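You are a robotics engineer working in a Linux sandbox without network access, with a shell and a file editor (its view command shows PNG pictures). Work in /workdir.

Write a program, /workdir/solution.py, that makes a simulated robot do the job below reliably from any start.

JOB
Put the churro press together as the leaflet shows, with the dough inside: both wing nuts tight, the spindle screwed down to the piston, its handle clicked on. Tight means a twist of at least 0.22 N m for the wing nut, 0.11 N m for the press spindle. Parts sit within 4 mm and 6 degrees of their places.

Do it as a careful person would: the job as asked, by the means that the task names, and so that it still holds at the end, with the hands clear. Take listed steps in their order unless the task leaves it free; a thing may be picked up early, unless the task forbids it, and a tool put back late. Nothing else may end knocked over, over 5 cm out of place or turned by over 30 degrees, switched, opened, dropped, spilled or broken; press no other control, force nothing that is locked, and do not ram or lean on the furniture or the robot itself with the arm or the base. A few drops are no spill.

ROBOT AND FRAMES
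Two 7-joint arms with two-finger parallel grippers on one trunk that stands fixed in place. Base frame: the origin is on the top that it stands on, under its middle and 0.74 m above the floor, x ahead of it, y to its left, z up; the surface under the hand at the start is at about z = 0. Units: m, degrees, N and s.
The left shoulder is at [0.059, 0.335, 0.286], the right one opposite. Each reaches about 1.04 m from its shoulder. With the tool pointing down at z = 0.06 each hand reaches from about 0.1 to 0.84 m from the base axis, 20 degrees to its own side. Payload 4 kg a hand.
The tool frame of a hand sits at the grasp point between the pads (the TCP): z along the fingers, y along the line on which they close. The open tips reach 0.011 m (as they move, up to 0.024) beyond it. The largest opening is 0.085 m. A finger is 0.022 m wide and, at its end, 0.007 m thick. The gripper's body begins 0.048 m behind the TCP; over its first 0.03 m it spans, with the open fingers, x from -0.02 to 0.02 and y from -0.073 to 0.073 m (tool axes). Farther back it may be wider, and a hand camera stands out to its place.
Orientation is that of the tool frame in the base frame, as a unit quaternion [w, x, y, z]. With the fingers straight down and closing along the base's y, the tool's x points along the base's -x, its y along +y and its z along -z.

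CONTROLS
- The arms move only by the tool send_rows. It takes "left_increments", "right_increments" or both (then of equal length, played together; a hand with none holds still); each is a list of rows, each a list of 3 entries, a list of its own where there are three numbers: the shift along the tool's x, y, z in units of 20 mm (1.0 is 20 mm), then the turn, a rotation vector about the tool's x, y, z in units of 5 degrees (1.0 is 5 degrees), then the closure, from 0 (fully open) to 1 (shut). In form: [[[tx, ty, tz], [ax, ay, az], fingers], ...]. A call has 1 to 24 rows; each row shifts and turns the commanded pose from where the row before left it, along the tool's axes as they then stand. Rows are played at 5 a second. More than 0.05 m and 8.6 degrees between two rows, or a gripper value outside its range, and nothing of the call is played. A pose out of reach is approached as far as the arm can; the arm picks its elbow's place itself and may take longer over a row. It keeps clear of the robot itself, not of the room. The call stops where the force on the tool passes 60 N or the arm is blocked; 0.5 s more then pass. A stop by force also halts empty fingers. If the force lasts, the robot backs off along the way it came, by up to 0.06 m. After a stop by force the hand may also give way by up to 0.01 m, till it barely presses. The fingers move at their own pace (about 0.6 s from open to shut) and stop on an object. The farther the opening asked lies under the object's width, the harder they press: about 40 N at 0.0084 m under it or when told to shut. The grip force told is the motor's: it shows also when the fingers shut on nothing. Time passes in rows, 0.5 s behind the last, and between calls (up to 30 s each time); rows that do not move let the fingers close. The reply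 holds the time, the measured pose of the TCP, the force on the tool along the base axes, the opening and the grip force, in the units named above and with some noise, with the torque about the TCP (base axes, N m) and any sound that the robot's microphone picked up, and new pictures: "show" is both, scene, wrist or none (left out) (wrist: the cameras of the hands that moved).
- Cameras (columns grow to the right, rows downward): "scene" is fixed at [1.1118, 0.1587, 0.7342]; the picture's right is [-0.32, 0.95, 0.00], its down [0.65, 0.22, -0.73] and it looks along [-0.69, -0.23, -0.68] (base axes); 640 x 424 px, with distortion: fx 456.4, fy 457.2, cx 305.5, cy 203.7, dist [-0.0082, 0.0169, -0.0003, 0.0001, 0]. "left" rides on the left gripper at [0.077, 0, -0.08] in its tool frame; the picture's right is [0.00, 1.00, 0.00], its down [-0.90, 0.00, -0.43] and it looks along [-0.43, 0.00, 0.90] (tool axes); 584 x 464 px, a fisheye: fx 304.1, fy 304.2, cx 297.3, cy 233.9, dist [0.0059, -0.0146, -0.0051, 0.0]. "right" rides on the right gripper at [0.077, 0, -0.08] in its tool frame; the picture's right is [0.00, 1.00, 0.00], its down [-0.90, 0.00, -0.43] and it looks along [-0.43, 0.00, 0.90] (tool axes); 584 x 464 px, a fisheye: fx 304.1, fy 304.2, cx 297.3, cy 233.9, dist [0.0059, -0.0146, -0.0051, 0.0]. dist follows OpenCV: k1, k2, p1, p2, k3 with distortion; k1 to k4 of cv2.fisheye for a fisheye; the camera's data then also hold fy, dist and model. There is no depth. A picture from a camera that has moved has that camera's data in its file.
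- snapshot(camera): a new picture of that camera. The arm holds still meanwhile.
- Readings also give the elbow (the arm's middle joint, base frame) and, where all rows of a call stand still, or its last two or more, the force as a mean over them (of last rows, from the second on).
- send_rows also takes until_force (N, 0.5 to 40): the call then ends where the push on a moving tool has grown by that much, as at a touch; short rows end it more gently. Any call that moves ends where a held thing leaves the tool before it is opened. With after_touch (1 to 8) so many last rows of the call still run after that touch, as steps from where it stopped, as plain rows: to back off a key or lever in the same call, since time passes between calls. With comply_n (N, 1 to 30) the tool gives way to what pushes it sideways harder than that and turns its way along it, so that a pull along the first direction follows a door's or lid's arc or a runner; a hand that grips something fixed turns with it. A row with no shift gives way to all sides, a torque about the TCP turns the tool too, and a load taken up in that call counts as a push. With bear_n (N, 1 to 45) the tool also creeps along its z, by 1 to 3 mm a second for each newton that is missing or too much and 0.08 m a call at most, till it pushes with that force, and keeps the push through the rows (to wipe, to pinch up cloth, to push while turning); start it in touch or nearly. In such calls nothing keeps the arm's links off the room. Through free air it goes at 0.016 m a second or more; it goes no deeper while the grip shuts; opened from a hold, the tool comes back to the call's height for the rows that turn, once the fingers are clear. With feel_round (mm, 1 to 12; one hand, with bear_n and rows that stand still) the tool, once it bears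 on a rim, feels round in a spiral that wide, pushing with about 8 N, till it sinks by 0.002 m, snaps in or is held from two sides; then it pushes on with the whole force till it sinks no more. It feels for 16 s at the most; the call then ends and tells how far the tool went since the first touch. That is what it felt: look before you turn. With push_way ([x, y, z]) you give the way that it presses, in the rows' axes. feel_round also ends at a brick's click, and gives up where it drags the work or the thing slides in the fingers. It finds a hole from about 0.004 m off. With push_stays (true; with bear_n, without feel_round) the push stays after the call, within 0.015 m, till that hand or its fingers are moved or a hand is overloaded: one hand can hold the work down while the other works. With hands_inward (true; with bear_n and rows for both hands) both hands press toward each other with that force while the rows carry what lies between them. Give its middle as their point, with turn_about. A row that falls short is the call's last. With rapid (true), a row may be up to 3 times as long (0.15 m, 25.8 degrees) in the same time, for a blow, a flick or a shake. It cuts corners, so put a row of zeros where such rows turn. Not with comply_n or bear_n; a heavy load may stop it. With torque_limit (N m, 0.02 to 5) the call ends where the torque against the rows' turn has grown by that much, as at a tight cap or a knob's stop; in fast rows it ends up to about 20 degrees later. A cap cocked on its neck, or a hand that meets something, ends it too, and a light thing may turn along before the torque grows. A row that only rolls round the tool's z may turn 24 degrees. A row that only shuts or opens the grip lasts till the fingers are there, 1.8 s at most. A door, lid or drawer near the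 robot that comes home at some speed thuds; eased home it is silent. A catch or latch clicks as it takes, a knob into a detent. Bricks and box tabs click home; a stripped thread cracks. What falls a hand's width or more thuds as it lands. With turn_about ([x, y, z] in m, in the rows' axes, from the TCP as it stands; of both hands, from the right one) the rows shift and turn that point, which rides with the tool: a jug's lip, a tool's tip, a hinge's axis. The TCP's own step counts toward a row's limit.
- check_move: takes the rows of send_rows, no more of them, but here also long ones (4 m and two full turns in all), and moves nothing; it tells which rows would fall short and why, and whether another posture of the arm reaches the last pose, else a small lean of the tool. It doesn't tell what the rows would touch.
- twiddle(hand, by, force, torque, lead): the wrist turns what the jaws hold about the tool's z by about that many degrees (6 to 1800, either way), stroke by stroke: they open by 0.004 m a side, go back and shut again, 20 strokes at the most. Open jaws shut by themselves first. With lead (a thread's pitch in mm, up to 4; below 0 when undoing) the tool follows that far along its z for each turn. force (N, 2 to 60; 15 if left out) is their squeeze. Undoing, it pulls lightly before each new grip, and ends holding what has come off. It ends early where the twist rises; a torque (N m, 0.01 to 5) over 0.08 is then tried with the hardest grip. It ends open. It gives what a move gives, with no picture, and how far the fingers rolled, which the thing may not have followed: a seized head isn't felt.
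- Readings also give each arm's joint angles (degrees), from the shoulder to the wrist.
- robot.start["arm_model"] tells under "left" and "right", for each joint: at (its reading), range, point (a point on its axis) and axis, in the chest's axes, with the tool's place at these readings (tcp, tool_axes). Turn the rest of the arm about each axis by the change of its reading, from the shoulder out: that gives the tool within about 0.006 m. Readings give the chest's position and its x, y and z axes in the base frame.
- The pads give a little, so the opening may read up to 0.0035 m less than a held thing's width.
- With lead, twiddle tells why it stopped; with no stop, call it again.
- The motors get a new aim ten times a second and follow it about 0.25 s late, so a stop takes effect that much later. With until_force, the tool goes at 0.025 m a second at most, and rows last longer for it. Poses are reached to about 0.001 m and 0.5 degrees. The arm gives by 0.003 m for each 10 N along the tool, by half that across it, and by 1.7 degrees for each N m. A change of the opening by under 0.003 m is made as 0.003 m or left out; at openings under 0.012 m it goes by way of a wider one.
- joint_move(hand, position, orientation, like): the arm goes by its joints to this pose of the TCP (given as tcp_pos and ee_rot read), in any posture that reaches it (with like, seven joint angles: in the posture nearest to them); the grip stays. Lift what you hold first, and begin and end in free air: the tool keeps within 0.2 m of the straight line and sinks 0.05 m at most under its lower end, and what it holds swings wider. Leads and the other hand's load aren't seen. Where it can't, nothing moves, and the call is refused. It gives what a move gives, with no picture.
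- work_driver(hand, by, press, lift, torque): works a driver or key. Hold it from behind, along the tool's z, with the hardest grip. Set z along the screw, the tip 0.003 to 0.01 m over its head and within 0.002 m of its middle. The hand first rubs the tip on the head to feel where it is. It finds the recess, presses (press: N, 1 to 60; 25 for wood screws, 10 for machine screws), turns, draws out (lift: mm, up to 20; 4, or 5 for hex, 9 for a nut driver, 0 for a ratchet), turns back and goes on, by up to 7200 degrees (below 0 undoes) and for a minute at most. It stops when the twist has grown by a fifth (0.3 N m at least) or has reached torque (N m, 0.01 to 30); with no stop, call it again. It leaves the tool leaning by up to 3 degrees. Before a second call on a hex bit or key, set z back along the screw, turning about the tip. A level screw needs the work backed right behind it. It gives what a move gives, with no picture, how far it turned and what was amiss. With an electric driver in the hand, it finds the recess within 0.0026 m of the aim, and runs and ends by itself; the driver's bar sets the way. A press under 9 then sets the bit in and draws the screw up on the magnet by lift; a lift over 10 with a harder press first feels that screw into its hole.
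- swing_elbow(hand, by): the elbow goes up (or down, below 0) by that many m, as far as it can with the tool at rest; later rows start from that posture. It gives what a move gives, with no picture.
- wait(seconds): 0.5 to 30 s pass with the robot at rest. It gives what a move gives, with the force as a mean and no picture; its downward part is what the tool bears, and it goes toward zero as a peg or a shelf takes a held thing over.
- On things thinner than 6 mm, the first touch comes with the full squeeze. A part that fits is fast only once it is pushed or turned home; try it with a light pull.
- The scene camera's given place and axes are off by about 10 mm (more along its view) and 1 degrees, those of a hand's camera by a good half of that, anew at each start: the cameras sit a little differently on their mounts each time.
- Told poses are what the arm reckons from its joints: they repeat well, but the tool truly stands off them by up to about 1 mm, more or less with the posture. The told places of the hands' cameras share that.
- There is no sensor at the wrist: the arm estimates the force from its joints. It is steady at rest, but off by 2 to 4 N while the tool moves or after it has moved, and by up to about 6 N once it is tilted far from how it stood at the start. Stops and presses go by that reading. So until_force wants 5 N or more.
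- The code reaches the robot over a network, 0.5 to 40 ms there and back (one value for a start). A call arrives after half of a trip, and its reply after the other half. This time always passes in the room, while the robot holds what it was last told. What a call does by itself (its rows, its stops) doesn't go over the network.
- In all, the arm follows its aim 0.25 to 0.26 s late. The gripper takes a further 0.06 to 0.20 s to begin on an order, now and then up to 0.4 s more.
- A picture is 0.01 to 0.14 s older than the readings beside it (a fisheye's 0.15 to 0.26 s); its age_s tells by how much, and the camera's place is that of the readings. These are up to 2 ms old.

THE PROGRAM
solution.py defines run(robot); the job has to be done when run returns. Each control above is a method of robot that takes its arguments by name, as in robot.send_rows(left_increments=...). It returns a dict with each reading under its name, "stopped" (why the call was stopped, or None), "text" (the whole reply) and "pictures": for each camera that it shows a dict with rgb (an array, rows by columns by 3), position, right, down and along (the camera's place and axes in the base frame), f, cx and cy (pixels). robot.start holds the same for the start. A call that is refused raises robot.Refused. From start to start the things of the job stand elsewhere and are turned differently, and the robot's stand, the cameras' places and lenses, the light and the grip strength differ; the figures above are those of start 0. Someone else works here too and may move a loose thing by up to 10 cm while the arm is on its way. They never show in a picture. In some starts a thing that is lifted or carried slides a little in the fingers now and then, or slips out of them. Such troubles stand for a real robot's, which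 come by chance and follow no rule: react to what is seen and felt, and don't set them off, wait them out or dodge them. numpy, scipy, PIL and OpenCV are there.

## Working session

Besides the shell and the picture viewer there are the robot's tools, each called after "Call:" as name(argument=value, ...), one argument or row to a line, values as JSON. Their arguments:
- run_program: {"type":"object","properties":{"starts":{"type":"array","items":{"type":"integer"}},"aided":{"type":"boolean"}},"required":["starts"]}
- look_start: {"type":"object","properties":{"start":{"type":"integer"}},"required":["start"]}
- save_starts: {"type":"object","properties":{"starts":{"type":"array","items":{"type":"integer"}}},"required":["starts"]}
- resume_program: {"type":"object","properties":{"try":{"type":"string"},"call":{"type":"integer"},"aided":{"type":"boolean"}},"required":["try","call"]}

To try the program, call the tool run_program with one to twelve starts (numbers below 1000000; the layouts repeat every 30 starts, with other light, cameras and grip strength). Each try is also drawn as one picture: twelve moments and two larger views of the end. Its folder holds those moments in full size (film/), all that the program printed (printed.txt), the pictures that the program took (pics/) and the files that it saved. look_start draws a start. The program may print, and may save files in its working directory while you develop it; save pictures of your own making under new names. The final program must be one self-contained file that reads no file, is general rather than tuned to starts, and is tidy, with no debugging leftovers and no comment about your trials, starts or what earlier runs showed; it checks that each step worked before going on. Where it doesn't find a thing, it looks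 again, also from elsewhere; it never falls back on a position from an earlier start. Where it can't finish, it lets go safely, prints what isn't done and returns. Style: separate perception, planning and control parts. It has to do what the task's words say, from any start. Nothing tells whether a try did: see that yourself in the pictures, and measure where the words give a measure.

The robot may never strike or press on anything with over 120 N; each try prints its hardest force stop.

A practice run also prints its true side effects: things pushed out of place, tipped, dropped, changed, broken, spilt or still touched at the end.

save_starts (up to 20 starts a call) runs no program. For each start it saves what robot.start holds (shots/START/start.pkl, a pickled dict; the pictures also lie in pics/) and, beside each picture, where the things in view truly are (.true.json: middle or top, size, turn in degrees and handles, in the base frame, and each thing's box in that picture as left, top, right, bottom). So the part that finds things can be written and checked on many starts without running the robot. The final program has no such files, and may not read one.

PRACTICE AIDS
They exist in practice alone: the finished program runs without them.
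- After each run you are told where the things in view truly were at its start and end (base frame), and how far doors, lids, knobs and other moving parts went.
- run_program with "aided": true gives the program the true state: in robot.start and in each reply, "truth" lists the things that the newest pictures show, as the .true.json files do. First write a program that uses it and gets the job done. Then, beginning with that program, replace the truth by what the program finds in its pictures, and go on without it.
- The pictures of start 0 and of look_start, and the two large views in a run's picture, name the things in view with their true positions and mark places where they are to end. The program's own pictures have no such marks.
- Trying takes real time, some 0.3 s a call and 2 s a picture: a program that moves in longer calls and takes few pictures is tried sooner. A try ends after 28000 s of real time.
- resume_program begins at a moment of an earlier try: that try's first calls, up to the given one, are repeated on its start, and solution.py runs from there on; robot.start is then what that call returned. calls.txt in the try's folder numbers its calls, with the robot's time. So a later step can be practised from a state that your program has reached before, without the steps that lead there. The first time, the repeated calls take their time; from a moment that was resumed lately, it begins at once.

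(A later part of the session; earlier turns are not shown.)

View /workdir/start0/pics/000_scene.png

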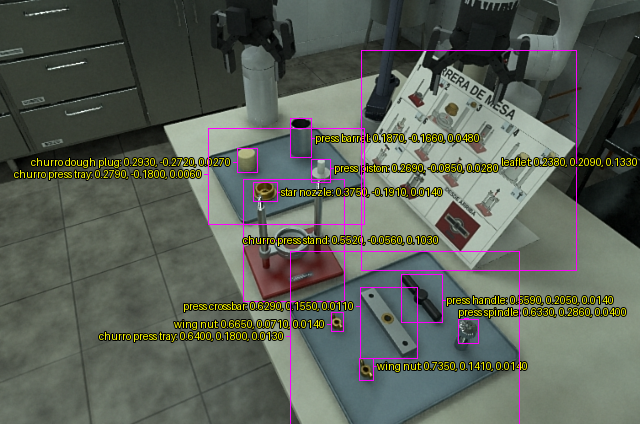

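```bash
cd /workdir; grep -v "      fit" runs/021*/log.txt | awk '$1>=128 && $1<=262' | grep -v snapshot | sed -e 's/stopped in row/ST/' -e 's/the torque against.*//' | cut -c1-175
```

```text
128 t205 L withdraw.rise.go_by_joints joint_move  p[540.9, 33.6, 247.2] y95 J7 46 J3 -17 e0.61 F[1.2, 1.4, -1.4] T-0.07 g53.7/0.0  
130 t208 L travel.follow.play 12  p[625.8, 218.1, 149.3] y90 J7 70 J3 -17 e0.58 F[-1.7, 1.0, -0.4] T0.06 g40.7/0.1  
131 t210 L fit_part.take.raise_elbow swing_elbow  p[625.8, 218.0, 149.8] y90 J7 77 J3 -4 e0.59 F[-1.9, 1.4, 0.6] T0.11 g40.7/0.0  
133 t213 L travel.follow.play 7  p[624.9, 218.7, 58.4] y86 J7 79 J3 -5 e0.56 F[1.2, 0.3, -2.6] T0.17 g40.7/0.1  
135 t214 L take.follow.play 3  p[625.6, 219.9, 52.1] y88 J7 78 J3 -4 e0.55 F[0.2, 0.6, -1.6] T0.11 g40.7/0.1  
136 t216 L take.lower.play 7 until_force=8 p[625.6, 218.8, 30.9] y88 J7 79 J3 -3 e0.54 F[-0.4, 1.7, 0.7] T0.23 g40.7/0.1  
137 t217 L grip.set_fingers.play 1  p[625.6, 218.8, 30.7] y88 J7 79 J3 -3 e0.54 F[-0.3, 1.6, 0.7] T0.23 g16.7/38.1  
139 t220 L travel.follow.play 16  p[546.3, -21.9, 257.5] y140 J7 7 J3 7 e0.59 F[0.4, -0.8, -0.8] T-0.02 g16.7/38.0  
141 t222 L put_in.follow.play 3  p[547.3, -19.6, 247.6] y139 J7 8 J3 7 e0.59 F[0.0, -0.1, 0.5] T0.16 g16.7/38.0  
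142 t223 L put_in.follow.play 3  p[547.6, -19.8, 244.1] y139 J7 8 J3 7 e0.59 F[-1.1, 1.2, 1.3] T0.18 g16.7/37.8  
144 t224 L put_in.follow.play 3  p[547.6, -19.8, 237.8] y139 J7 8 J3 7 e0.59 F[-0.3, 1.1, 0.0] T0.12 g16.7/37.6  
145 t226 L put_in.lower.play 6 until_force=7 p[547.3, -20.1, 229.9] y139 J7 8 J3 6 e0.59 F[-0.4, 1.9, 0.1] T0.22 g16.7/37.9 ST 5 (left hand): the force on the tool changed by 
146 t227 L screw.roll_by.play 3 torque_limit=0.35 p[548.1, -19.9, 230.5] y74 J7 52 J3 -45 e0.56 F[-0.6, 1.2, 0.0] T0.14 g16.7/37.8  
147 t228 L twist.rest.play 1  p[548.0, -19.9, 230.3] y74 J7 52 J3 -45 e0.56 F[-0.6, 1.3, 0.0] T0.15 g16.7/37.7  
148 t229 L let_go.set_fingers.play 1  p[548.0, -19.9, 230.3] y74 J7 52 J3 -45 e0.56 F[-0.7, 1.2, 0.2] T0.15 g50.8/0.0  
149 t232 L screw.roll_by.play 8  p[547.3, -20.3, 230.2] y-106 J7 -86 J3 61 e0.54 F[0.6, 0.2, 0.8] T-0.04 g50.8/0.1  
150 t233 L grip.set_fingers.play 1  p[546.6, -19.9, 230.0] y-106 J7 -86 J3 61 e0.54 F[-1.2, 1.3, 1.1] T-0.08 g16.7/38.0  
151 t238 L screw.roll_by.play 8 torque_limit=0.35 p[547.0, -19.2, 229.6] y74 J7 45 J3 -64 e0.53 F[-2.9, 3.1, -0.3] T0.02 g16.7/37.8  
152 t239 L twist.rest.play 1  p[547.0, -19.2, 229.6] y74 J7 45 J3 -64 e0.53 F[-2.9, 3.2, -0.3] T0.02 g16.7/37.4  
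153 t240 L let_go.set_fingers.play 1  p[547.0, -19.2, 229.6] y74 J7 45 J3 -64 e0.53 F[0.1, 0.9, -1.1] T-0.01 g50.8/0.0  
154 t243 L screw.roll_by.play 8  p[547.2, -20.0, 229.8] y-106 J7 -84 J3 66 e0.53 F[1.4, -1.0, -2.0] T-0.06 g50.8/0.0  
155 t244 L grip.set_fingers.play 1  p[546.7, -19.9, 229.7] y-106 J7 -84 J3 66 e0.53 F[-0.4, -0.2, -1.4] T-0.08 g16.7/38.0  
156 t248 L screw.roll_by.play 8 torque_limit=0.35 p[547.0, -19.0, 228.9] y74 J7 45 J3 -64 e0.53 F[-5.4, 3.7, 1.3] T0.14 g16.7/37.8  
157 t248 L twist.rest.play 1  p[547.0, -19.0, 228.9] y74 J7 45 J3 -64 e0.53 F[-5.4, 3.8, 1.3] T0.12 g16.7/37.9  
158 t250 L let_go.set_fingers.play 1  p[547.0, -18.9, 228.9] y74 J7 45 J3 -64 e0.53 F[-1.4, 1.3, 0.8] T0.1 g50.8/0.2  
159 t253 L screw.roll_by.play 8  p[547.4, -20.0, 228.6] y-106 J7 -84 J3 65 e0.53 F[0.1, -0.1, 0.0] T0.05 g50.8/0.0  
160 t254 L grip.set_fingers.play 1  p[546.9, -19.9, 228.2] y-106 J7 -84 J3 65 e0.53 F[-2.2, 1.1, 0.1] T0.09 g16.7/37.6  
161 t257 L screw.roll_by.play 8 torque_limit=0.35 p[547.0, -19.4, 227.4] y74 J7 45 J3 -64 e0.52 F[-2.9, 2.1, 0.5] T0.0 g16.7/37.4  
162 t258 L twist.rest.play 1  p[547.0, -19.4, 227.4] y74 J7 45 J3 -64 e0.52 F[-3.0, 2.2, 0.6] T-0.01 g16.7/37.7  
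163 t259 L let_go.set_fingers.play 1  p[547.0, -19.4, 227.4] y74 J7 45 J3 -64 e0.53 F[0.7, 0.0, 0.2] T-0.04 g50.8/0.1  
164 t262 L screw.roll_by.play 8  p[547.7, -19.8, 227.5] y-106 J7 -84 J3 66 e0.53 F[-0.2, 1.3, -1.5] T0.19 g50.8/0.1  
165 t264 L grip.set_fingers.play 1  p[546.8, -19.7, 228.0] y-106 J7 -84 J3 66 e0.53 F[-2.7, 1.5, -0.6] T0.12 g16.7/38.3  
166 t267 L screw.roll_by.play 8 torque_limit=0.35 p[546.9, -19.4, 227.4] y74 J7 45 J3 -64 e0.53 F[-3.5, 3.4, -1.0] T0.1 g16.7/38.1  
167 t267 L twist.rest.play 1  p[546.9, -19.4, 227.4] y74 J7 45 J3 -64 e0.53 F[-3.4, 3.5, -0.9] T0.11 g16.7/38.1  
168 t269 L let_go.set_fingers.play 1  p[546.9, -19.4, 227.4] y74 J7 45 J3 -64 e0.53 F[0.2, 1.2, -1.0] T0.07 g50.8/0.0  
169 t272 L screw.roll_by.play 8  p[547.5, -20.1, 227.2] y-106 J7 -84 J3 66 e0.53 F[-1.3, 0.3, -0.8] T0.06 g50.8/0.0  
170 t273 L grip.set_fingers.play 1  p[547.1, -19.4, 227.1] y-106 J7 -84 J3 66 e0.53 F[-2.3, 1.3, 1.0] T0.07 g16.7/37.4  
171 t276 L screw.roll_by.play 8 torque_limit=0.35 p[546.9, -20.0, 226.4] y74 J7 44 J3 -68 e0.52 F[-6.3, 0.7, -0.1] T0.13 g16.7/37.4  
172 t277 L twist.rest.play 1  p[546.9, -20.0, 226.4] y73 J7 44 J3 -68 e0.52 F[-6.4, 0.7, -0.1] T0.09 g16.7/37.6  
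173 t279 L let_go.set_fingers.play 1  p[546.9, -19.9, 226.5] y73 J7 44 J3 -68 e0.52 F[-1.4, 0.5, -0.1] T0.07 g50.8/0.0  
174 t282 L screw.roll_by.play 8  p[547.1, -20.5, 226.3] y-106 J7 -83 J3 68 e0.53 F[-1.2, -1.6, -0.7] T-0.03 g50.8/0.1  
175 t283 L grip.set_fingers.play 1  p[546.9, -20.1, 226.9] y-106 J7 -83 J3 67 e0.53 F[-1.9, -0.4, -1.6] T0.02 g16.7/37.3  
176 t286 L screw.roll_by.play 8 torque_limit=0.35 p[547.1, -19.2, 226.0] y74 J7 44 J3 -66 e0.52 F[-5.5, 1.5, 0.0] T0.13 g16.7/37.7  
177 t287 L twist.rest.play 1  p[547.1, -19.2, 226.0] y74 J7 44 J3 -66 e0.52 F[-5.5, 1.5, 0.0] T0.13 g16.7/37.9  
178 t289 L let_go.set_fingers.play 1  p[547.1, -19.2, 226.1] y73 J7 45 J3 -66 e0.52 F[-1.3, -1.5, 0.1] T0.04 g50.8/0.0  
179 t292 L screw.roll_by.play 8  p[547.1, -20.7, 225.7] y-106 J7 -83 J3 68 e0.53 F[-1.0, -0.3, 0.5] T0.1 g50.8/0.1  
180 t293 L grip.set_fingers.play 1  p[546.9, -19.7, 225.2] y-106 J7 -83 J3 67 e0.53 F[-3.1, 0.6, 0.2] T0.16 g16.7/38.1  
181 t296 L screw.roll_by.play 8 torque_limit=0.35 p[547.3, -19.4, 224.4] y74 J7 44 J3 -66 e0.52 F[-5.5, 4.3, 0.4] T0.04 g16.7/37.7  
182 t297 L twist.rest.play 1  p[547.3, -19.4, 224.4] y74 J7 44 J3 -66 e0.52 F[-5.5, 4.3, 0.5] T0.02 g16.7/37.4  
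183 t299 L let_go.set_fingers.play 1  p[547.3, -19.4, 224.5] y74 J7 45 J3 -66 e0.52 F[-0.8, 1.1, -0.1] T-0.07 g50.8/0.0  
184 t302 L screw.roll_by.play 8  p[547.8, -20.4, 224.4] y-106 J7 -83 J3 68 e0.52 F[0.8, 1.2, -1.5] T0.16 g50.8/0.0  
185 t303 L grip.set_fingers.play 1  p[547.3, -20.0, 224.5] y-106 J7 -83 J3 68 e0.52 F[-1.3, 1.5, -0.7] T0.17 g16.7/37.8  
186 t306 L screw.roll_by.play 8 torque_limit=0.35 p[547.4, -19.5, 223.6] y74 J7 44 J3 -68 e0.51 F[-7.0, 2.5, 0.0] T0.09 g16.7/37.5  
187 t307 L twist.rest.play 1  p[547.4, -19.5, 223.6] y74 J7 44 J3 -68 e0.51 F[-7.2, 2.6, 0.0] T0.05 g16.7/37.5  
188 t308 L let_go.set_fingers.play 1  p[547.4, -19.5, 223.7] y73 J7 44 J3 -68 e0.52 F[-1.5, 0.3, 0.4] T0.19 g50.8/0.0  
189 t311 L screw.roll_by.play 8  p[547.3, -20.5, 223.8] y-106 J7 -83 J3 68 e0.53 F[0.0, -0.5, -0.2] T0.06 g50.8/0.0  
190 t312 L grip.set_fingers.play 1  p[547.1, -19.8, 224.2] y-106 J7 -83 J3 68 e0.53 F[-1.3, -1.0, -0.4] T-0.02 g16.7/37.7  
191 t316 L screw.roll_by.play 8 torque_limit=0.35 p[547.2, -19.7, 223.7] y73 J7 44 J3 -68 e0.52 F[-5.5, 2.9, 0.0] T0.03 g16.7/38.0  
192 t317 L twist.rest.play 1  p[547.2, -19.7, 223.7] y73 J7 44 J3 -68 e0.52 F[-5.6, 2.8, -0.1] T0.02 g16.7/37.1  
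193 t319 L let_go.set_fingers.play 1  p[547.3, -19.7, 223.7] y73 J7 44 J3 -68 e0.52 F[-0.3, 0.4, 0.5] T0.04 g50.8/0.0  
194 t322 L screw.roll_by.play 8  p[547.2, -20.1, 222.6] y-106 J7 -83 J3 67 e0.53 F[-1.0, 0.8, 0.1] T0.14 g50.8/0.0  
195 t323 L grip.set_fingers.play 1  p[546.9, -20.2, 223.3] y-106 J7 -83 J3 67 e0.53 F[-2.0, 1.0, 0.8] T0.17 g16.7/38.2  
196 t326 L screw.roll_by.play 8 torque_limit=0.35 p[547.2, -19.2, 222.9] y74 J7 44 J3 -68 e0.51 F[-4.8, 3.1, 0.9] T0.12 g16.7/38.0  
197 t326 L twist.rest.play 1  p[547.2, -19.2, 222.9] y74 J7 44 J3 -68 e0.51 F[-4.7, 3.3, 1.1] T0.09 g16.7/37.1  
198 t328 L let_go.set_fingers.play 1  p[547.3, -19.2, 223.0] y73 J7 44 J3 -68 e0.52 F[0.1, -0.2, 1.1] T0.08 g50.8/0.0  
199 t331 L screw.roll_by.play 8  p[547.5, -20.0, 222.8] y-106 J7 -83 J3 68 e0.53 F[-0.3, -0.7, -0.1] T0.01 g50.8/0.0  
200 t332 L grip.set_fingers.play 1  p[547.0, -19.9, 222.3] y-106 J7 -83 J3 68 e0.53 F[-2.0, -0.5, 0.4] T0.01 g16.7/37.9  
201 t335 L screw.roll_by.play 6 torque_limit=0.35 p[546.9, -19.9, 222.2] y-151 J7 -41 J3 59 e0.54 F[-3.0, 0.6, 1.4] T0.09 g16.7/37.5  
202 t335 L twist.rest.play 1  p[546.9, -19.9, 222.2] y-151 J7 -41 J3 59 e0.54 F[-2.7, 0.5, 1.2] T0.11 g16.7/37.4  
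203 t337 L screw.roll_by.play 6 torque_limit=0.35 p[546.9, -19.7, 222.0] y164 J7 1 J3 51 e0.56 F[-2.8, 1.4, -1.1] T0.13 g16.7/37.4  
204 t338 L twist.rest.play 1  p[546.9, -19.7, 222.0] y164 J7 1 J3 51 e0.56 F[-3.1, 1.5, -0.7] T0.13 g16.7/37.8  
205 t340 L screw.roll_by.play 6 torque_limit=0.35 p[547.1, -19.6, 221.8] y119 J7 42 J3 42 e0.57 F[-2.1, 4.9, -0.9] T0.21 g16.7/37.6  
206 t340 L twist.rest.play 1  p[547.1, -19.6, 221.8] y119 J7 42 J3 42 e0.57 F[-2.1, 4.9, -1.0] T0.22 g16.7/38.0  
207 t342 L screw.roll_by.play 6 torque_limit=0.35 p[547.3, -19.6, 221.7] y74 J7 84 J3 33 e0.58 F[-2.6, 3.6, -1.0] T0.08 g16.7/37.6  
208 t343 L twist.rest.play 1  p[547.3, -19.6, 221.7] y74 J7 84 J3 33 e0.58 F[-2.7, 3.5, -0.9] T0.06 g16.7/38.0  
209 t344 L let_go.set_fingers.play 1  p[547.5, -20.1, 222.6] y74 J7 84 J3 33 e0.58 F[-0.1, 1.0, -1.1] T0.08 g50.8/0.0  
210 t347 L screw.roll_by.play 8  p[547.4, -20.5, 221.7] y-106 J7 -82 J3 69 e0.52 F[0.8, 0.2, 1.1] T0.12 g50.8/0.1  
211 t348 L grip.set_fingers.play 1  p[546.9, -20.2, 222.9] y-106 J7 -82 J3 69 e0.52 F[-0.4, 1.0, 1.7] T0.12 g16.7/37.0  
212 t350 L screw.roll_by.play 6 torque_limit=0.35 p[546.7, -20.1, 222.7] y-151 J7 -40 J3 61 e0.54 F[-2.9, 2.2, 1.3] T-0.03 g16.7/38.0  
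213 t351 L twist.rest.play 1  p[546.7, -20.0, 222.7] y-151 J7 -40 J3 61 e0.54 F[-2.9, 2.3, 1.1] T-0.05 g16.7/37.6  
214 t353 L screw.roll_by.play 6 torque_limit=0.35 p[546.6, -19.7, 222.6] y164 J7 2 J3 52 e0.55 F[-5.3, 0.8, -1.3] T0.14 g16.7/37.6  
215 t354 L twist.rest.play 1  p[546.6, -19.7, 222.6] y164 J7 2 J3 52 e0.55 F[-5.4, 0.8, -1.2] T0.14 g16.7/38.0  
216 t356 L screw.roll_by.play 6 torque_limit=0.35 p[547.2, -19.3, 222.3] y119 J7 43 J3 43 e0.57 F[-2.7, 1.1, 0.8] T0.14 g16.7/37.6  
217 t356 L twist.rest.play 1  p[547.2, -19.3, 222.3] y119 J7 43 J3 43 e0.57 F[-3.3, 1.0, 0.7] T0.13 g16.7/38.0  
218 t358 L screw.roll_by.play 6 torque_limit=0.35 p[547.5, -19.5, 222.1] y74 J7 84 J3 35 e0.57 F[-2.2, 2.2, -0.6] T0.1 g16.7/37.0  
219 t359 L twist.rest.play 1  p[547.5, -19.5, 222.1] y74 J7 84 J3 35 e0.57 F[-2.2, 2.1, -0.7] T0.07 g16.7/37.9  
220 t360 L let_go.set_fingers.play 1  p[547.2, -20.2, 222.4] y74 J7 84 J3 35 e0.57 F[0.4, 0.4, -1.0] T0.0 g50.8/0.2  
221 t364 L screw.roll_by.play 8  p[547.7, -19.9, 222.2] y-106 J7 -82 J3 70 e0.52 F[0.0, 0.4, -2.2] T0.0 g50.8/0.1  
222 t365 L grip.set_fingers.play 1  p[547.2, -20.2, 222.1] y-106 J7 -82 J3 70 e0.52 F[-0.6, 0.7, -2.0] T0.01 g16.7/38.0  
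223 t367 L screw.roll_by.play 6 torque_limit=0.35 p[547.3, -19.5, 222.0] y-138 J7 -51 J3 65 e0.53 F[-0.1, -1.8, 0.2] T0.03 g16.1/38.0 ST 5 (left hand): the torque grew by the 
224 t367 L twist.rest.play 1  p[547.3, -19.5, 222.0] y-138 J7 -51 J3 65 e0.53 F[-0.3, -1.9, 0.7] T0.05 g16.1/38.3  
225 t368 L screw.roll_by.play 7 torque_limit=0.35 p[547.4, -19.5, 222.0] y-148 J7 -42 J3 62 e0.54 F[0.8, 0.5, -0.4] T-0.02 g15.6/37.6 ST 3 (left hand): the torque grew by the 
226 t369 L twist.rest.play 1  p[547.4, -19.5, 222.0] y-148 J7 -43 J3 62 e0.54 F[1.5, 0.5, -0.4] T-0.02 g15.6/37.8  
227 t370 L screw.roll_by.play 7 torque_limit=0.35 p[547.3, -19.7, 222.0] y-151 J7 -40 J3 61 e0.54 F[1.1, 1.2, -1.6] T-0.05 g15.6/37.7 ST 2 (left hand): the torque grew by the 
228 t371 L twist.rest.play 1  p[547.3, -19.7, 222.0] y-151 J7 -40 J3 61 e0.54 F[0.7, 1.5, -1.1] T0.0 g15.6/38.3  
229 t372 L screw.roll_by.play 7 torque_limit=0.35 p[547.3, -19.6, 222.0] y-154 J7 -37 J3 60 e0.54 F[1.4, 1.0, -0.1] T0.05 g16.1/38.3 ST 3 (left hand): the torque grew by the a
230 t372 L twist.rest.play 1  p[547.3, -19.6, 222.0] y-154 J7 -37 J3 60 e0.54 F[1.8, 1.0, -0.4] T0.0 g16.1/37.7  
231 t373 L screw.roll_by.play 7 torque_limit=0.35 p[547.4, -19.6, 222.0] y-156 J7 -35 J3 59 e0.54 F[0.1, 0.1, -0.4] T-0.03 g16.1/37.8 ST 2 (left hand): the torque grew by the 
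232 t374 L twist.rest.play 1  p[547.4, -19.6, 222.0] y-156 J7 -35 J3 59 e0.54 F[0.4, 0.2, -0.5] T-0.01 g16.1/38.2  
233 t375 L screw.roll_by.play 7 torque_limit=0.35 p[547.4, -19.6, 221.9] y-158 J7 -34 J3 58 e0.54 F[0.7, 1.3, 0.5] T0.17 g16.1/37.9 ST 2 (left hand): the torque grew by the am
234 t376 L twist.rest.play 1  p[547.4, -19.6, 221.9] y-158 J7 -34 J3 58 e0.54 F[0.9, 1.3, 0.2] T0.18 g16.1/38.2  
235 t376 L screw.roll_by.play 7 torque_limit=0.35 p[547.2, -19.7, 221.9] y-160 J7 -32 J3 57 e0.55 F[-0.8, 0.3, 1.2] T0.18 g16.1/37.8 ST 2 (left hand): the torque grew by the a
236 t377 L twist.rest.play 1  p[547.2, -19.7, 221.9] y-160 J7 -32 J3 57 e0.55 F[-0.7, 0.3, 1.3] T0.19 g16.1/38.0  
237 t378 L screw.roll_by.play 7 torque_limit=0.35 p[547.0, -19.8, 221.9] y-162 J7 -30 J3 56 e0.55 F[-1.7, 1.1, 1.7] T0.19 g16.1/37.8 ST 2 (left hand): the torque grew by the a
238 t379 L twist.rest.play 1  p[547.0, -19.8, 221.9] y-162 J7 -30 J3 56 e0.55 F[-1.9, 1.1, 1.4] T0.21 g16.1/37.7  
239 t380 L screw.roll_by.play 7 torque_limit=0.35 p[547.3, -19.7, 221.9] y-165 J7 -28 J3 55 e0.55 F[0.4, -0.5, 1.2] T0.15 g16.1/37.7 ST 2 (left hand): the torque grew by the a
240 t380 L twist.rest.play 1  p[547.3, -19.7, 221.9] y-165 J7 -28 J3 55 e0.55 F[0.7, -0.4, 1.0] T0.18 g16.1/37.8  
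241 t381 L screw.roll_by.play 7 torque_limit=0.35 p[547.3, -19.7, 221.9] y-167 J7 -27 J3 54 e0.55 F[0.4, -1.2, -0.2] T0.06 g16.1/37.8 ST 2 (left hand): the torque grew by the 
242 t382 L twist.rest.play 1  p[547.3, -19.7, 221.9] y-167 J7 -27 J3 54 e0.55 F[0.9, -0.9, -0.2] T0.1 g16.1/38.1  
243 t383 L screw.roll_by.play 7 torque_limit=0.35 p[547.3, -19.7, 221.9] y-169 J7 -25 J3 53 e0.55 F[0.8, -0.6, 0.1] T0.16 g16.1/37.8 ST 2 (left hand): the torque grew by the a
244 t384 L twist.rest.play 1  p[547.3, -19.7, 221.9] y-169 J7 -25 J3 53 e0.55 F[1.2, -0.9, 0.1] T0.12 g16.1/37.8  
245 t384 L screw.roll_by.play 7 torque_limit=0.35 p[547.2, -19.7, 221.9] y-171 J7 -24 J3 52 e0.55 F[0.5, 0.3, 0.0] T0.1 g16.1/37.8 ST 2 (left hand): the torque grew by the amo
246 t385 L twist.rest.play 1  p[547.2, -19.7, 221.9] y-171 J7 -24 J3 52 e0.55 F[0.7, 0.6, 0.0] T0.1 g16.1/37.8  
247 t386 L screw.roll_by.play 7 torque_limit=0.35 p[547.0, -19.7, 221.9] y-172 J7 -22 J3 51 e0.56 F[0.2, 0.8, 0.5] T0.21 g16.1/37.9 ST 2 (left hand): the torque grew by the am
248 t387 L twist.rest.play 1  p[547.0, -19.7, 221.9] y-172 J7 -22 J3 51 e0.56 F[-0.2, 1.2, 0.7] T0.27 g16.1/37.5  
249 t388 L screw.roll_by.play 2  p[547.3, -19.9, 221.9] y-176 J7 -20 J3 50 e0.56 F[-3.1, 1.7, 0.5] T0.74 g16.5/37.4  
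250 t388 L twist.rest.play 1  p[547.3, -19.8, 221.9] y-176 J7 -19 J3 50 e0.56 F[-2.9, 2.0, 0.5] T0.72 g16.5/37.5  
251 t389 L let_go.set_fingers.play 1  p[548.3, -20.3, 221.7] y-177 J7 -18 J3 50 e0.56 F[-0.1, 0.9, -0.8] T0.06 g40.5/0.2  
252 t390 L withdraw.rise.play 3  p[547.6, -20.0, 254.9] y-177 J7 -20 J3 50 e0.56 F[-0.8, 0.6, -0.7] T-0.06 g40.5/0.0  
253 t391 L withdraw.rise.go_by_joints joint_move  p[547.8, -19.9, 254.6] y-177 J7 -20 J3 48 e0.57 F[-0.2, 0.6, -0.4] T-0.03 g40.5/0.0  
255 t396 L travel.follow.play 17  p[629.2, 319.2, 149.3] y-92 J7 -57 J3 62 e0.53 F[-2.2, -2.2, -0.2] T0.09 g40.5/0.0  
256 t398 L fit_part.take.raise_elbow swing_elbow  p[629.8, 318.9, 150.6] y-92 J7 -84 J3 10 e0.59 F[-0.7, -0.6, -0.6] T-0.02 g40.5/0.0  
258 t400 L travel.follow.play 5  p[627.9, 319.0, 57.6] y-93 J7 -81 J3 9 e0.56 F[-0.4, -0.6, -0.2] T0.08 g40.5/0.1  
260 t402 L take.follow.play 3  p[628.4, 317.5, 52.5] y-93 J7 -82 J3 9 e0.56 F[-0.3, -0.6, -1.2] T0.14 g40.5/0.0  
261 t403 L take.lower.play 7 until_force=8 p[628.3, 317.7, 30.7] y-93 J7 -81 J3 9 e0.54 F[0.4, -0.7, 1.1] T0.08 g40.5/0.1  
262 t405 L grip.set_fingers.play 1  p[628.3, 317.7, 30.5] y-93 J7 -81 J3 9 e0.54 F[0.5, -0.7, 1.1] T0.08 g16.7/37.2  
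```

```bash
cd /workdir; grep -l twiddle dev/*.py runs/*/solution.py; ls -la --time-style=full-iso runs/020_start16 runs/020_start22 runs/020_start16/pics runs/020_start22/pics | head -60; tail -3 runs/020_start16/calls.txt runs/020_start22/calls.txt; grep -i -h twiddle runs/*/calls.txt | head
```

```text
dev/e7.py
runs/012_start3/solution.py
runs/020_start16:
total 1216
drwxr-xr-x  4 agent agent    4096 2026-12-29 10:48:14.430799992 +0000 .
drwxr-xr-x 22 agent agent    4096 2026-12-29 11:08:09.198850385 +0000 ..
-rw-r--r--  1 agent agent     559 1970-01-01 00:00:00.000000000 +0000 calls.txt
drwxr-xr-x  2 agent agent    4096 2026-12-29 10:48:14.422799991 +0000 film
-rw-r--r--  1 agent agent 1211864 1970-01-01 00:00:00.000000000 +0000 film.png
drwxr-xr-x  2 agent agent    4096 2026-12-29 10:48:05.804380817 +0000 pics
-rw-r--r--  1 agent agent    3401 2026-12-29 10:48:05.810799628 +0000 printed.txt
-rw-r--r--  1 agent agent    6438 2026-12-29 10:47:05.432839365 +0000 solution.py

runs/020_start16/pics:
total 2000
drwxr-xr-x 2 agent agent   4096 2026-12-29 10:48:05.804380817 +0000 .
drwxr-xr-x 4 agent agent   4096 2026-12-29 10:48:14.430799992 +0000 ..
-rw-r--r-- 1 agent agent    268 1970-01-01 00:00:00.000000000 +0000 000_left.json
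-rw-r--r-- 1 agent agent 377908 1970-01-01 00:00:00.000000000 +0000 000_left.png
-rw-r--r-- 1 agent agent    272 1970-01-01 00:00:00.000000000 +0000 000_right.json
-rw-r--r-- 1 agent agent 321999 1970-01-01 00:00:00.000000000 +0000 000_right.png
-rw-r--r-- 1 agent agent    276 1970-01-01 00:00:00.000000000 +0000 000_scene.json
-rw-r--r-- 1 agent agent 359492 1970-01-01 00:00:00.000000000 +0000 000_scene.png
-rw-r--r-- 1 agent agent    276 1970-01-01 00:00:00.000000000 +0000 007_scene.json
-rw-r--r-- 1 agent agent 361162 1970-01-01 00:00:00.000000000 +0000 007_scene.png
-rw-r--r-- 1 agent agent    278 1970-01-01 00:00:00.000000000 +0000 025_right.json
-rw-r--r-- 1 agent agent 286786 1970-01-01 00:00:00.000000000 +0000 025_right.png
-rw-r--r-- 1 agent agent    277 1970-01-01 00:00:00.000000000 +0000 033_right.json
-rw-r--r-- 1 agent agent 293143 1970-01-01 00:00:00.000000000 +0000 033_right.png

runs/020_start22:
total 1260
drwxr-xr-x  4 agent agent    4096 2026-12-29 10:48:10.658799833 +0000 .
drwxr-xr-x 22 agent agent    4096 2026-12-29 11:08:09.198850385 +0000 ..
-rw-r--r--  1 agent agent     559 1970-01-01 00:00:00.000000000 +0000 calls.txt
drwxr-xr-x  2 agent agent    4096 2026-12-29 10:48:10.650799832 +0000 film
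-rw-r--r--  1 agent agent 1252769 1970-01-01 00:00:00.000000000 +0000 film.png
drwxr-xr-x  2 agent agent    4096 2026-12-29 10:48:00.520530227 +0000 pics
-rw-r--r--  1 agent agent    4543 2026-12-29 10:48:00.530799405 +0000 printed.txt
-rw-r--r--  1 agent agent    6438 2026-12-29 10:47:04.153225670 +0000 solution.py

runs/020_start22/pics:
total 2312
drwxr-xr-x 2 agent agent   4096 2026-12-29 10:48:00.520530227 +0000 .
drwxr-xr-x 4 agent agent   4096 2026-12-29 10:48:10.658799833 +0000 ..
-rw-r--r-- 1 agent agent    270 1970-01-01 00:00:00.000000000 +0000 000_left.json
-rw-r--r-- 1 agent agent 329682 1970-01-01 00:00:00.000000000 +0000 000_left.png
-rw-r--r-- 1 agent agent    272 1970-01-01 00:00:00.000000000 +0000 000_right.json
-rw-r--r-- 1 agent agent 455981 1970-01-01 00:00:00.000000000 +0000 000_right.png
-rw-r--r-- 1 agent agent    276 1970-01-01 00:00:00.000000000 +0000 000_scene.json
-rw-r--r-- 1 agent agent 340385 1970-01-01 00:00:00.000000000 +0000 000_scene.png
-rw-r--r-- 1 agent agent    276 1970-01-01 00:00:00.000000000 +0000 007_scene.json
-rw-r--r-- 1 agent agent 340946 1970-01-01 00:00:00.000000000 +0000 007_scene.png
-rw-r--r-- 1 agent agent    278 1970-01-01 00:00:00.000000000 +0000 025_right.json
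-rw-r--r-- 1 agent agent 423719 1970-01-01 00:00:00.000000000 +0000 025_right.png
-rw-r--r-- 1 agent agent    274 1970-01-01 00:00:00.000000000 +0000 034_right.json
-rw-r--r-- 1 agent agent 426133 1970-01-01 00:00:00.000000000 +0000 034_right.png
153 211.4 s twiddletail: option used in invalid context -- 3
```

```bash
cd /workdir; grep -v "      fit" runs/021*/log.txt | awk '$1>=375 && $1<=480' | grep -v snapshot | sed -e 's/stopped in row/ST/' -e 's/the torque g.*//' | cut -c1-165
```

```text
375 t568 L travel.follow.play 13  p[454.9, 354.4, 150.0] y-120 J7 -16 J3 68 e0.62 F[0.0, -0.1, -0.3] T0.04 g53.7/0.0  
376 t570 L fit_part.take.raise_elbow swing_elbow  p[455.2, 354.5, 150.3] y-120 J7 -37 J3 36 e0.66 F[-0.8, -0.1, -0.3] T-0.04 g53.7/0.2  
378 t571 L travel.follow.play 3  p[454.1, 354.0, 109.8] y-120 J7 -33 J3 33 e0.65 F[0.1, 1.2, -0.2] T0.11 g53.7/0.1  
380 t573 L take.follow.play 3  p[453.8, 354.4, 104.2] y-120 J7 -33 J3 32 e0.65 F[1.2, 1.4, -0.4] T0.12 g53.7/0.0  
381 t575 L take.lower.play 9 until_force=8 p[453.2, 354.0, 73.0] y-120 J7 -30 J3 30 e0.63 F[-0.2, 0.5, -0.2] T0.06 g53.7/0.1  
382 t576 L grip.set_fingers.play 1  p[453.7, 353.7, 73.2] y-120 J7 -30 J3 29 e0.63 F[-0.3, 0.3, -0.5] T0.04 g29.7/37.8  
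384 t581 L travel.follow.play 20  p[541.7, 36.5, 303.0] y155 J7 -1 J3 14 e0.62 F[-0.3, 2.0, -0.7] T0.05 g29.7/37.4  
386 t582 L put_in.follow.play 3  p[543.6, 34.6, 293.6] y155 J7 -1 J3 14 e0.62 F[-1.5, 1.4, -1.7] T0.09 g29.7/37.1  
387 t584 L put_in.follow.play 3  p[543.0, 34.9, 273.0] y155 J7 -1 J3 13 e0.62 F[-0.8, 1.8, -1.2] T0.12 g29.7/37.1  
389 t585 L put_in.follow.play 3  p[543.4, 34.9, 265.8] y155 J7 -1 J3 13 e0.62 F[-1.0, 0.5, -0.9] T0.26 g29.7/37.0  
390 t586 L put_in.lower.play 6 until_force=7 p[543.2, 34.9, 255.6] y155 J7 -1 J3 13 e0.62 F[-1.9, 0.4, 0.3] T0.29 g29.3/36.3 ST 6 (left hand): the force on the tool 
391 t588 L screw.roll_by.play 4 torque_limit=0.35 p[542.7, 34.7, 255.2] y78 J7 52 J3 -46 e0.59 F[-2.0, -1.2, -0.5] T0.21 g29.3/36.7  
392 t589 L twist.rest.play 1  p[542.7, 34.7, 255.2] y78 J7 51 J3 -46 e0.59 F[-1.8, -0.5, -0.3] T0.2 g29.3/36.5  
393 t590 L let_go.set_fingers.play 1  p[543.0, 34.8, 255.3] y78 J7 51 J3 -46 e0.59 F[-0.6, 0.1, 0.1] T0.21 g53.2/0.2  
394 t593 L screw.roll_by.play 8  p[543.3, 34.2, 254.3] y-101 J7 -82 J3 67 e0.56 F[-0.4, 0.1, -0.1] T0.16 g53.2/0.1  
395 t594 L grip.set_fingers.play 1  p[542.8, 34.9, 255.3] y-101 J7 -82 J3 67 e0.56 F[-2.2, 0.8, 0.7] T0.12 g29.3/37.7  
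396 t598 L screw.roll_by.play 8 torque_limit=0.35 p[542.9, 35.2, 254.5] y78 J7 41 J3 -71 e0.54 F[-5.9, -0.4, -0.5] T0.03 g29.3/37.5  
397 t598 L twist.rest.play 1  p[542.9, 35.2, 254.5] y78 J7 41 J3 -71 e0.54 F[-5.7, -0.3, -0.5] T0.02 g29.3/37.9  
398 t600 L let_go.set_fingers.play 1  p[543.0, 35.3, 254.5] y78 J7 41 J3 -70 e0.54 F[-1.6, 0.1, -0.1] T0.09 g53.2/0.1  
399 t603 L screw.roll_by.play 8  p[542.9, 34.3, 254.3] y-102 J7 -81 J3 69 e0.56 F[-0.3, -1.1, 1.0] T-0.11 g53.2/0.1  
400 t604 L grip.set_fingers.play 1  p[542.8, 34.3, 254.3] y-102 J7 -81 J3 69 e0.56 F[-2.2, -1.8, 1.2] T-0.1 g29.3/37.5  
401 t608 L screw.roll_by.play 8 torque_limit=0.35 p[542.8, 35.5, 253.2] y78 J7 41 J3 -70 e0.54 F[-5.8, -0.3, -0.1] T0.08 g29.3/37.4  
402 t608 L twist.rest.play 1  p[542.8, 35.5, 253.2] y78 J7 41 J3 -70 e0.54 F[-5.7, -0.2, 0.0] T0.07 g29.3/38.0  
403 t610 L let_go.set_fingers.play 1  p[542.8, 35.6, 253.3] y78 J7 41 J3 -70 e0.54 F[-0.8, -1.3, 0.0] T0.07 g53.2/0.0  
404 t613 L screw.roll_by.play 8  p[543.1, 34.8, 253.8] y-101 J7 -81 J3 69 e0.56 F[-0.8, -0.1, -1.1] T0.09 g53.2/0.2  
405 t614 L grip.set_fingers.play 1  p[542.6, 34.3, 253.6] y-102 J7 -81 J3 68 e0.56 F[-2.0, -1.6, -1.4] T0.16 g29.3/37.9  
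406 t617 L screw.roll_by.play 8 torque_limit=0.35 p[543.2, 35.7, 252.6] y78 J7 41 J3 -70 e0.54 F[-5.8, 1.2, -1.1] T0.12 g29.3/38.2  
407 t618 L twist.rest.play 1  p[543.2, 35.7, 252.6] y78 J7 41 J3 -70 e0.54 F[-5.9, 1.2, -1.1] T0.12 g29.3/38.0  
408 t620 L let_go.set_fingers.play 1  p[543.2, 35.8, 252.7] y78 J7 41 J3 -70 e0.54 F[-1.5, -0.4, -0.4] T0.06 g53.2/0.1  
409 t622 L screw.roll_by.play 8  p[543.5, 34.5, 252.6] y-102 J7 -81 J3 69 e0.56 F[-0.4, 0.4, 2.8] T0.06 g53.2/0.1  
410 t624 L grip.set_fingers.play 1  p[543.2, 34.9, 252.6] y-102 J7 -81 J3 69 e0.56 F[0.1, 0.4, 2.7] T0.07 g29.3/37.7  
411 t627 L screw.roll_by.play 8 torque_limit=0.35 p[543.1, 35.5, 251.8] y78 J7 41 J3 -71 e0.54 F[-4.5, -2.3, 0.6] T0.08 g29.3/37.7  
412 t628 L twist.rest.play 1  p[543.1, 35.5, 251.8] y78 J7 41 J3 -71 e0.54 F[-4.3, -2.3, 0.7] T0.07 g29.3/37.2  
413 t629 L let_go.set_fingers.play 1  p[543.4, 35.0, 252.0] y78 J7 41 J3 -70 e0.54 F[-0.4, -0.1, -0.1] T0.01 g53.2/0.1  
414 t631 L screw.roll_by.play 8  p[542.9, 34.2, 252.4] y-101 J7 -81 J3 69 e0.56 F[-0.7, 0.8, 0.1] T0.1 g53.2/0.0  
415 t632 L grip.set_fingers.play 1  p[542.7, 34.7, 252.1] y-102 J7 -81 J3 68 e0.56 F[-0.2, 0.3, 0.7] T0.1 g29.3/38.0  
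416 t635 L screw.roll_by.play 8 torque_limit=0.35 p[543.0, 35.2, 251.2] y78 J7 41 J3 -71 e0.54 F[-4.8, -0.9, -0.4] T0.04 g29.3/38.1  
417 t636 L twist.rest.play 1  p[543.1, 35.2, 251.2] y78 J7 41 J3 -71 e0.54 F[-4.7, -0.8, -0.5] T0.03 g29.3/37.7  
418 t637 L let_go.set_fingers.play 1  p[543.2, 35.3, 251.2] y78 J7 41 J3 -70 e0.54 F[-1.1, 1.0, 0.5] T0.14 g53.2/0.1  
419 t640 L screw.roll_by.play 8  p[542.8, 34.4, 251.1] y-102 J7 -81 J3 69 e0.56 F[-1.6, 0.2, -0.1] T0.07 g53.2/0.1  
420 t642 L grip.set_fingers.play 1  p[542.7, 34.7, 251.1] y-102 J7 -81 J3 68 e0.56 F[-1.0, 0.1, -0.5] T0.09 g29.3/37.7  
421 t644 L screw.roll_by.play 8 torque_limit=0.35 p[543.0, 35.6, 250.3] y78 J7 41 J3 -71 e0.54 F[-5.1, -0.8, 0.1] T0.03 g29.3/37.9  
422 t645 L twist.rest.play 1  p[543.0, 35.6, 250.3] y78 J7 41 J3 -71 e0.54 F[-4.8, -0.9, 0.0] T0.04 g29.3/37.8  
423 t647 L let_go.set_fingers.play 1  p[543.1, 35.7, 250.4] y78 J7 42 J3 -70 e0.54 F[0.6, 0.1, 0.0] T0.05 g53.2/0.1  
424 t650 L screw.roll_by.play 8  p[543.0, 34.8, 250.7] y-102 J7 -81 J3 69 e0.55 F[-1.9, -1.0, -0.2] T0.15 g53.2/0.0  
425 t651 L grip.set_fingers.play 1  p[542.7, 34.8, 250.6] y-101 J7 -81 J3 68 e0.55 F[-3.2, -0.9, 0.3] T0.16 g29.3/38.1  
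426 t654 L screw.roll_by.play 8 torque_limit=0.35 p[543.0, 35.5, 249.4] y78 J7 41 J3 -71 e0.54 F[-4.3, -0.5, 0.8] T0.13 g29.3/37.4  
427 t654 L twist.rest.play 1  p[543.0, 35.5, 249.4] y78 J7 41 J3 -71 e0.54 F[-4.3, -0.5, 0.9] T0.12 g29.3/38.4  
428 t656 L let_go.set_fingers.play 1  p[543.3, 34.6, 249.5] y78 J7 41 J3 -70 e0.54 F[-0.6, 0.3, 1.9] T0.06 g53.2/0.1  
429 t658 L screw.roll_by.play 8  p[543.1, 34.6, 249.0] y-102 J7 -81 J3 69 e0.55 F[-1.6, -1.8, -1.3] T0.12 g53.2/0.0  
430 t660 L grip.set_fingers.play 1  p[542.9, 34.8, 249.8] y-102 J7 -81 J3 69 e0.55 F[-2.7, -1.1, -0.6] T0.1 g29.3/37.9  
431 t662 L screw.roll_by.play 8 torque_limit=0.35 p[543.0, 35.3, 248.9] y78 J7 41 J3 -71 e0.54 F[-7.0, 1.9, -1.2] T0.05 g29.3/37.9  
432 t663 L twist.rest.play 1  p[543.0, 35.3, 248.9] y78 J7 41 J3 -71 e0.54 F[-7.1, 2.4, -1.2] T0.03 g29.3/37.3  
433 t665 L let_go.set_fingers.play 1  p[543.0, 35.4, 248.9] y78 J7 41 J3 -71 e0.54 F[-0.7, 2.0, -1.4] T0.06 g53.2/0.1  
434 t668 L screw.roll_by.play 8  p[542.7, 33.9, 249.2] y-102 J7 -81 J3 68 e0.56 F[0.9, 1.0, 0.0] T0.25 g53.2/0.1  
435 t670 L grip.set_fingers.play 1  p[542.9, 34.7, 248.6] y-102 J7 -81 J3 68 e0.56 F[-2.5, 1.1, 0.8] T0.18 g29.3/37.6  
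436 t672 L screw.roll_by.play 8 torque_limit=0.35 p[543.0, 35.2, 247.6] y78 J7 41 J3 -71 e0.54 F[-4.9, -1.0, 0.7] T0.23 g29.3/37.4  
437 t673 L twist.rest.play 1  p[543.0, 35.3, 247.6] y78 J7 41 J3 -71 e0.54 F[-5.0, -0.9, 0.7] T0.21 g29.3/38.0  
438 t674 L let_go.set_fingers.play 1  p[543.5, 34.8, 247.5] y78 J7 41 J3 -70 e0.54 F[-1.8, 0.6, 1.1] T0.24 g53.2/0.0  
439 t678 L screw.roll_by.play 8  p[543.7, 35.7, 247.9] y-102 J7 -81 J3 68 e0.56 F[0.6, 0.1, -0.6] T0.1 g53.2/0.0  
440 t679 L grip.set_fingers.play 1  p[543.3, 35.7, 248.1] y-102 J7 -81 J3 68 e0.56 F[-1.4, 0.5, 0.1] T0.12 g29.3/37.4  
441 t682 L screw.roll_by.play 8 torque_limit=0.35 p[542.9, 34.3, 247.2] y78 J7 41 J3 -71 e0.54 F[-5.1, -2.2, 0.0] T0.12 g29.3/38.0  
442 t682 L twist.rest.play 1  p[542.9, 34.3, 247.2] y78 J7 41 J3 -71 e0.54 F[-4.9, -2.3, -0.1] T0.12 g29.3/38.1  
443 t685 L let_go.set_fingers.play 1  p[542.5, 33.9, 247.1] y78 J7 41 J3 -70 e0.54 F[-0.1, 0.7, -0.6] T0.15 g53.2/0.2  
444 t688 L screw.roll_by.play 8  p[542.5, 34.2, 247.2] y-102 J7 -81 J3 68 e0.56 F[0.1, -1.0, 0.3] T0.11 g53.2/0.0  
445 t689 L grip.set_fingers.play 1  p[543.1, 35.4, 246.9] y-102 J7 -81 J3 68 e0.55 F[0.0, 0.8, -0.6] T0.04 g29.3/37.2  
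446 t691 L screw.roll_by.play 6 torque_limit=0.35 p[543.3, 35.3, 246.7] y-147 J7 -40 J3 59 e0.57 F[-1.1, -2.3, -1.8] T0.08 g29.3/37.5  
447 t692 L twist.rest.play 1  p[543.3, 35.3, 246.7] y-147 J7 -40 J3 59 e0.57 F[-1.1, -2.1, -1.8] T0.05 g29.3/37.1  
448 t694 L screw.roll_by.play 6 torque_limit=0.35 p[543.3, 35.1, 246.5] y168 J7 1 J3 49 e0.59 F[-0.1, -1.5, 0.2] T0.06 g29.3/37.6  
449 t695 L twist.rest.play 1  p[543.3, 35.1, 246.5] y168 J7 1 J3 49 e0.59 F[-0.5, -1.5, 0.0] T0.03 g29.3/37.7  
450 t696 L screw.roll_by.play 6 torque_limit=0.35 p[543.0, 35.0, 246.3] y123 J7 42 J3 40 e0.60 F[-0.8, 1.3, -1.6] T0.04 g29.3/38.0  
451 t697 L twist.rest.play 1  p[543.0, 34.9, 246.3] y123 J7 42 J3 40 e0.60 F[-0.7, 1.5, -1.8] T0.0 g29.3/37.9  
452 t699 L screw.roll_by.play 6 torque_limit=0.35 p[542.8, 35.0, 246.1] y78 J7 82 J3 29 e0.61 F[-1.4, 0.9, -2.9] T0.04 g29.3/37.9  
453 t700 L twist.rest.play 1  p[542.8, 34.9, 246.1] y78 J7 82 J3 29 e0.61 F[-1.3, 0.7, -2.4] T0.06 g29.3/37.7  
454 t702 L let_go.set_fingers.play 1  p[542.8, 35.0, 246.8] y78 J7 82 J3 29 e0.61 F[-1.3, -0.1, 0.2] T0.11 g53.2/0.2  
455 t705 L screw.roll_by.play 8  p[543.3, 34.9, 246.5] y-101 J7 -81 J3 69 e0.55 F[-0.2, 0.4, -0.6] T0.1 g53.2/0.0  
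456 t707 L grip.set_fingers.play 1  p[542.8, 34.6, 247.1] y-101 J7 -81 J3 69 e0.55 F[-2.3, 1.0, 0.1] T0.1 g29.3/37.9  
457 t708 L screw.roll_by.play 6 torque_limit=0.35 p[542.6, 34.8, 246.9] y-147 J7 -39 J3 61 e0.57 F[-4.6, 0.0, 0.1] T0.06 g29.3/37.8  
458 t709 L twist.rest.play 1  p[542.6, 34.8, 246.9] y-147 J7 -39 J3 61 e0.57 F[-4.6, 0.2, 0.1] T0.05 g29.3/37.6  
459 t711 L screw.roll_by.play 6 torque_limit=0.35 p[542.5, 35.1, 246.3] y168 J7 2 J3 51 e0.59 F[-3.6, -1.1, 0.1] T0.14 g29.3/38.0  
460 t712 L twist.rest.play 1  p[542.5, 35.1, 246.4] y168 J7 2 J3 51 e0.59 F[-3.4, -0.7, 0.1] T0.18 g29.3/38.0  
461 t713 L screw.roll_by.play 6 torque_limit=0.35 p[543.3, 34.9, 246.7] y147 J7 22 J3 47 e0.59 F[-1.3, 0.4, 0.6] T0.07 g29.7/38.4 ST 5 (left hand): 
462 t714 L twist.rest.play 1  p[543.2, 34.9, 246.7] y147 J7 22 J3 47 e0.59 F[-0.6, 0.4, 0.5] T-0.01 g29.7/37.3  
463 t717 L screw.roll_by.play 7 torque_limit=0.35 p[543.1, 34.5, 246.5] y103 J7 60 J3 35 e0.60 F[-1.5, 0.4, -0.3] T-0.01 g29.3/38.5 ST 7 (left hand): 
464 t718 L twist.rest.play 1  p[543.1, 34.5, 246.5] y103 J7 60 J3 35 e0.60 F[-1.1, 0.3, -0.2] T-0.06 g29.3/38.1  
465 t719 L screw.roll_by.play 4 torque_limit=0.35 p[543.1, 34.7, 246.5] y101 J7 61 J3 34 e0.60 F[-0.6, -1.3, -0.1] T-0.14 g29.7/37.9 ST 2 (left hand): 
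466 t719 L twist.rest.play 1  p[543.1, 34.7, 246.5] y102 J7 61 J3 34 e0.60 F[-0.4, -1.3, -0.1] T-0.13 g29.7/37.5  
467 t721 L screw.roll_by.play 4 torque_limit=0.35 p[543.0, 35.0, 246.4] y81 J7 79 J3 28 e0.61 F[-0.1, 0.2, 0.0] T-0.01 g29.3/37.7 ST 4 (left hand): 
468 t722 L twist.rest.play 1  p[543.0, 35.0, 246.4] y81 J7 79 J3 28 e0.61 F[-0.3, -0.1, -0.1] T-0.05 g29.3/37.5  
469 t723 L screw.roll_by.play 1 torque_limit=0.35 p[543.0, 35.1, 246.3] y79 J7 81 J3 28 e0.61 F[-0.2, -0.6, 0.1] T0.2 g29.3/37.5 ST 1 (left hand): 
470 t724 L twist.rest.play 1  p[543.0, 35.1, 246.3] y79 J7 81 J3 28 e0.61 F[-0.2, -0.5, 0.0] T0.19 g29.3/38.1  
471 t725 L let_go.set_fingers.play 1  p[543.0, 35.1, 246.3] y79 J7 81 J3 28 e0.61 F[-0.2, -0.3, -0.1] T0.15 g53.2/0.0  
472 t728 L screw.roll_by.play 8  p[543.3, 35.2, 246.5] y-101 J7 -80 J3 73 e0.54 F[-0.2, 0.1, -1.1] T0.09 g53.2/0.0  
473 t730 L grip.set_fingers.play 1  p[543.0, 35.0, 246.5] y-101 J7 -80 J3 73 e0.55 F[-0.4, 0.3, -0.9] T0.07 g29.3/38.0  
474 t731 L screw.roll_by.play 6 torque_limit=0.35 p[543.0, 35.6, 246.4] y-101 J7 -80 J3 72 e0.55 F[-0.4, -0.2, -1.7] T-0.01 g29.7/37.7 ST 2 (left hand): 
475 t732 L twist.rest.play 1  p[543.0, 35.6, 246.4] y-101 J7 -80 J3 72 e0.55 F[-0.3, 0.1, -1.7] T-0.04 g29.7/38.1  
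476 t733 L screw.roll_by.play 7 torque_limit=0.35 p[542.4, 34.2, 246.1] y-122 J7 -61 J3 68 e0.55 F[-0.1, 1.1, 1.5] T-0.06 g29.3/37.4 ST 4 (left hand): 
477 t734 L twist.rest.play 1  p[542.4, 34.2, 246.1] y-122 J7 -61 J3 68 e0.55 F[-0.2, 0.8, 1.5] T-0.1 g29.3/37.4  
478 t735 L screw.roll_by.play 7 torque_limit=0.35 p[542.6, 34.5, 246.0] y-124 J7 -59 J3 67 e0.56 F[-0.4, -0.3, -0.2] T-0.12 g29.7/38.0 ST 2 (left hand): 
479 t735 L twist.rest.play 1  p[542.6, 34.5, 246.0] y-124 J7 -59 J3 67 e0.56 F[-0.5, -0.5, -0.3] T-0.14 g29.7/38.3  
480 t737 L screw.roll_by.play 7 torque_limit=0.35 p[543.2, 35.0, 246.1] y-143 J7 -42 J3 64 e0.56 F[-2.4, 0.6, 0.3] T-0.12 g29.3/37.5 ST 4 (left hand): 
```

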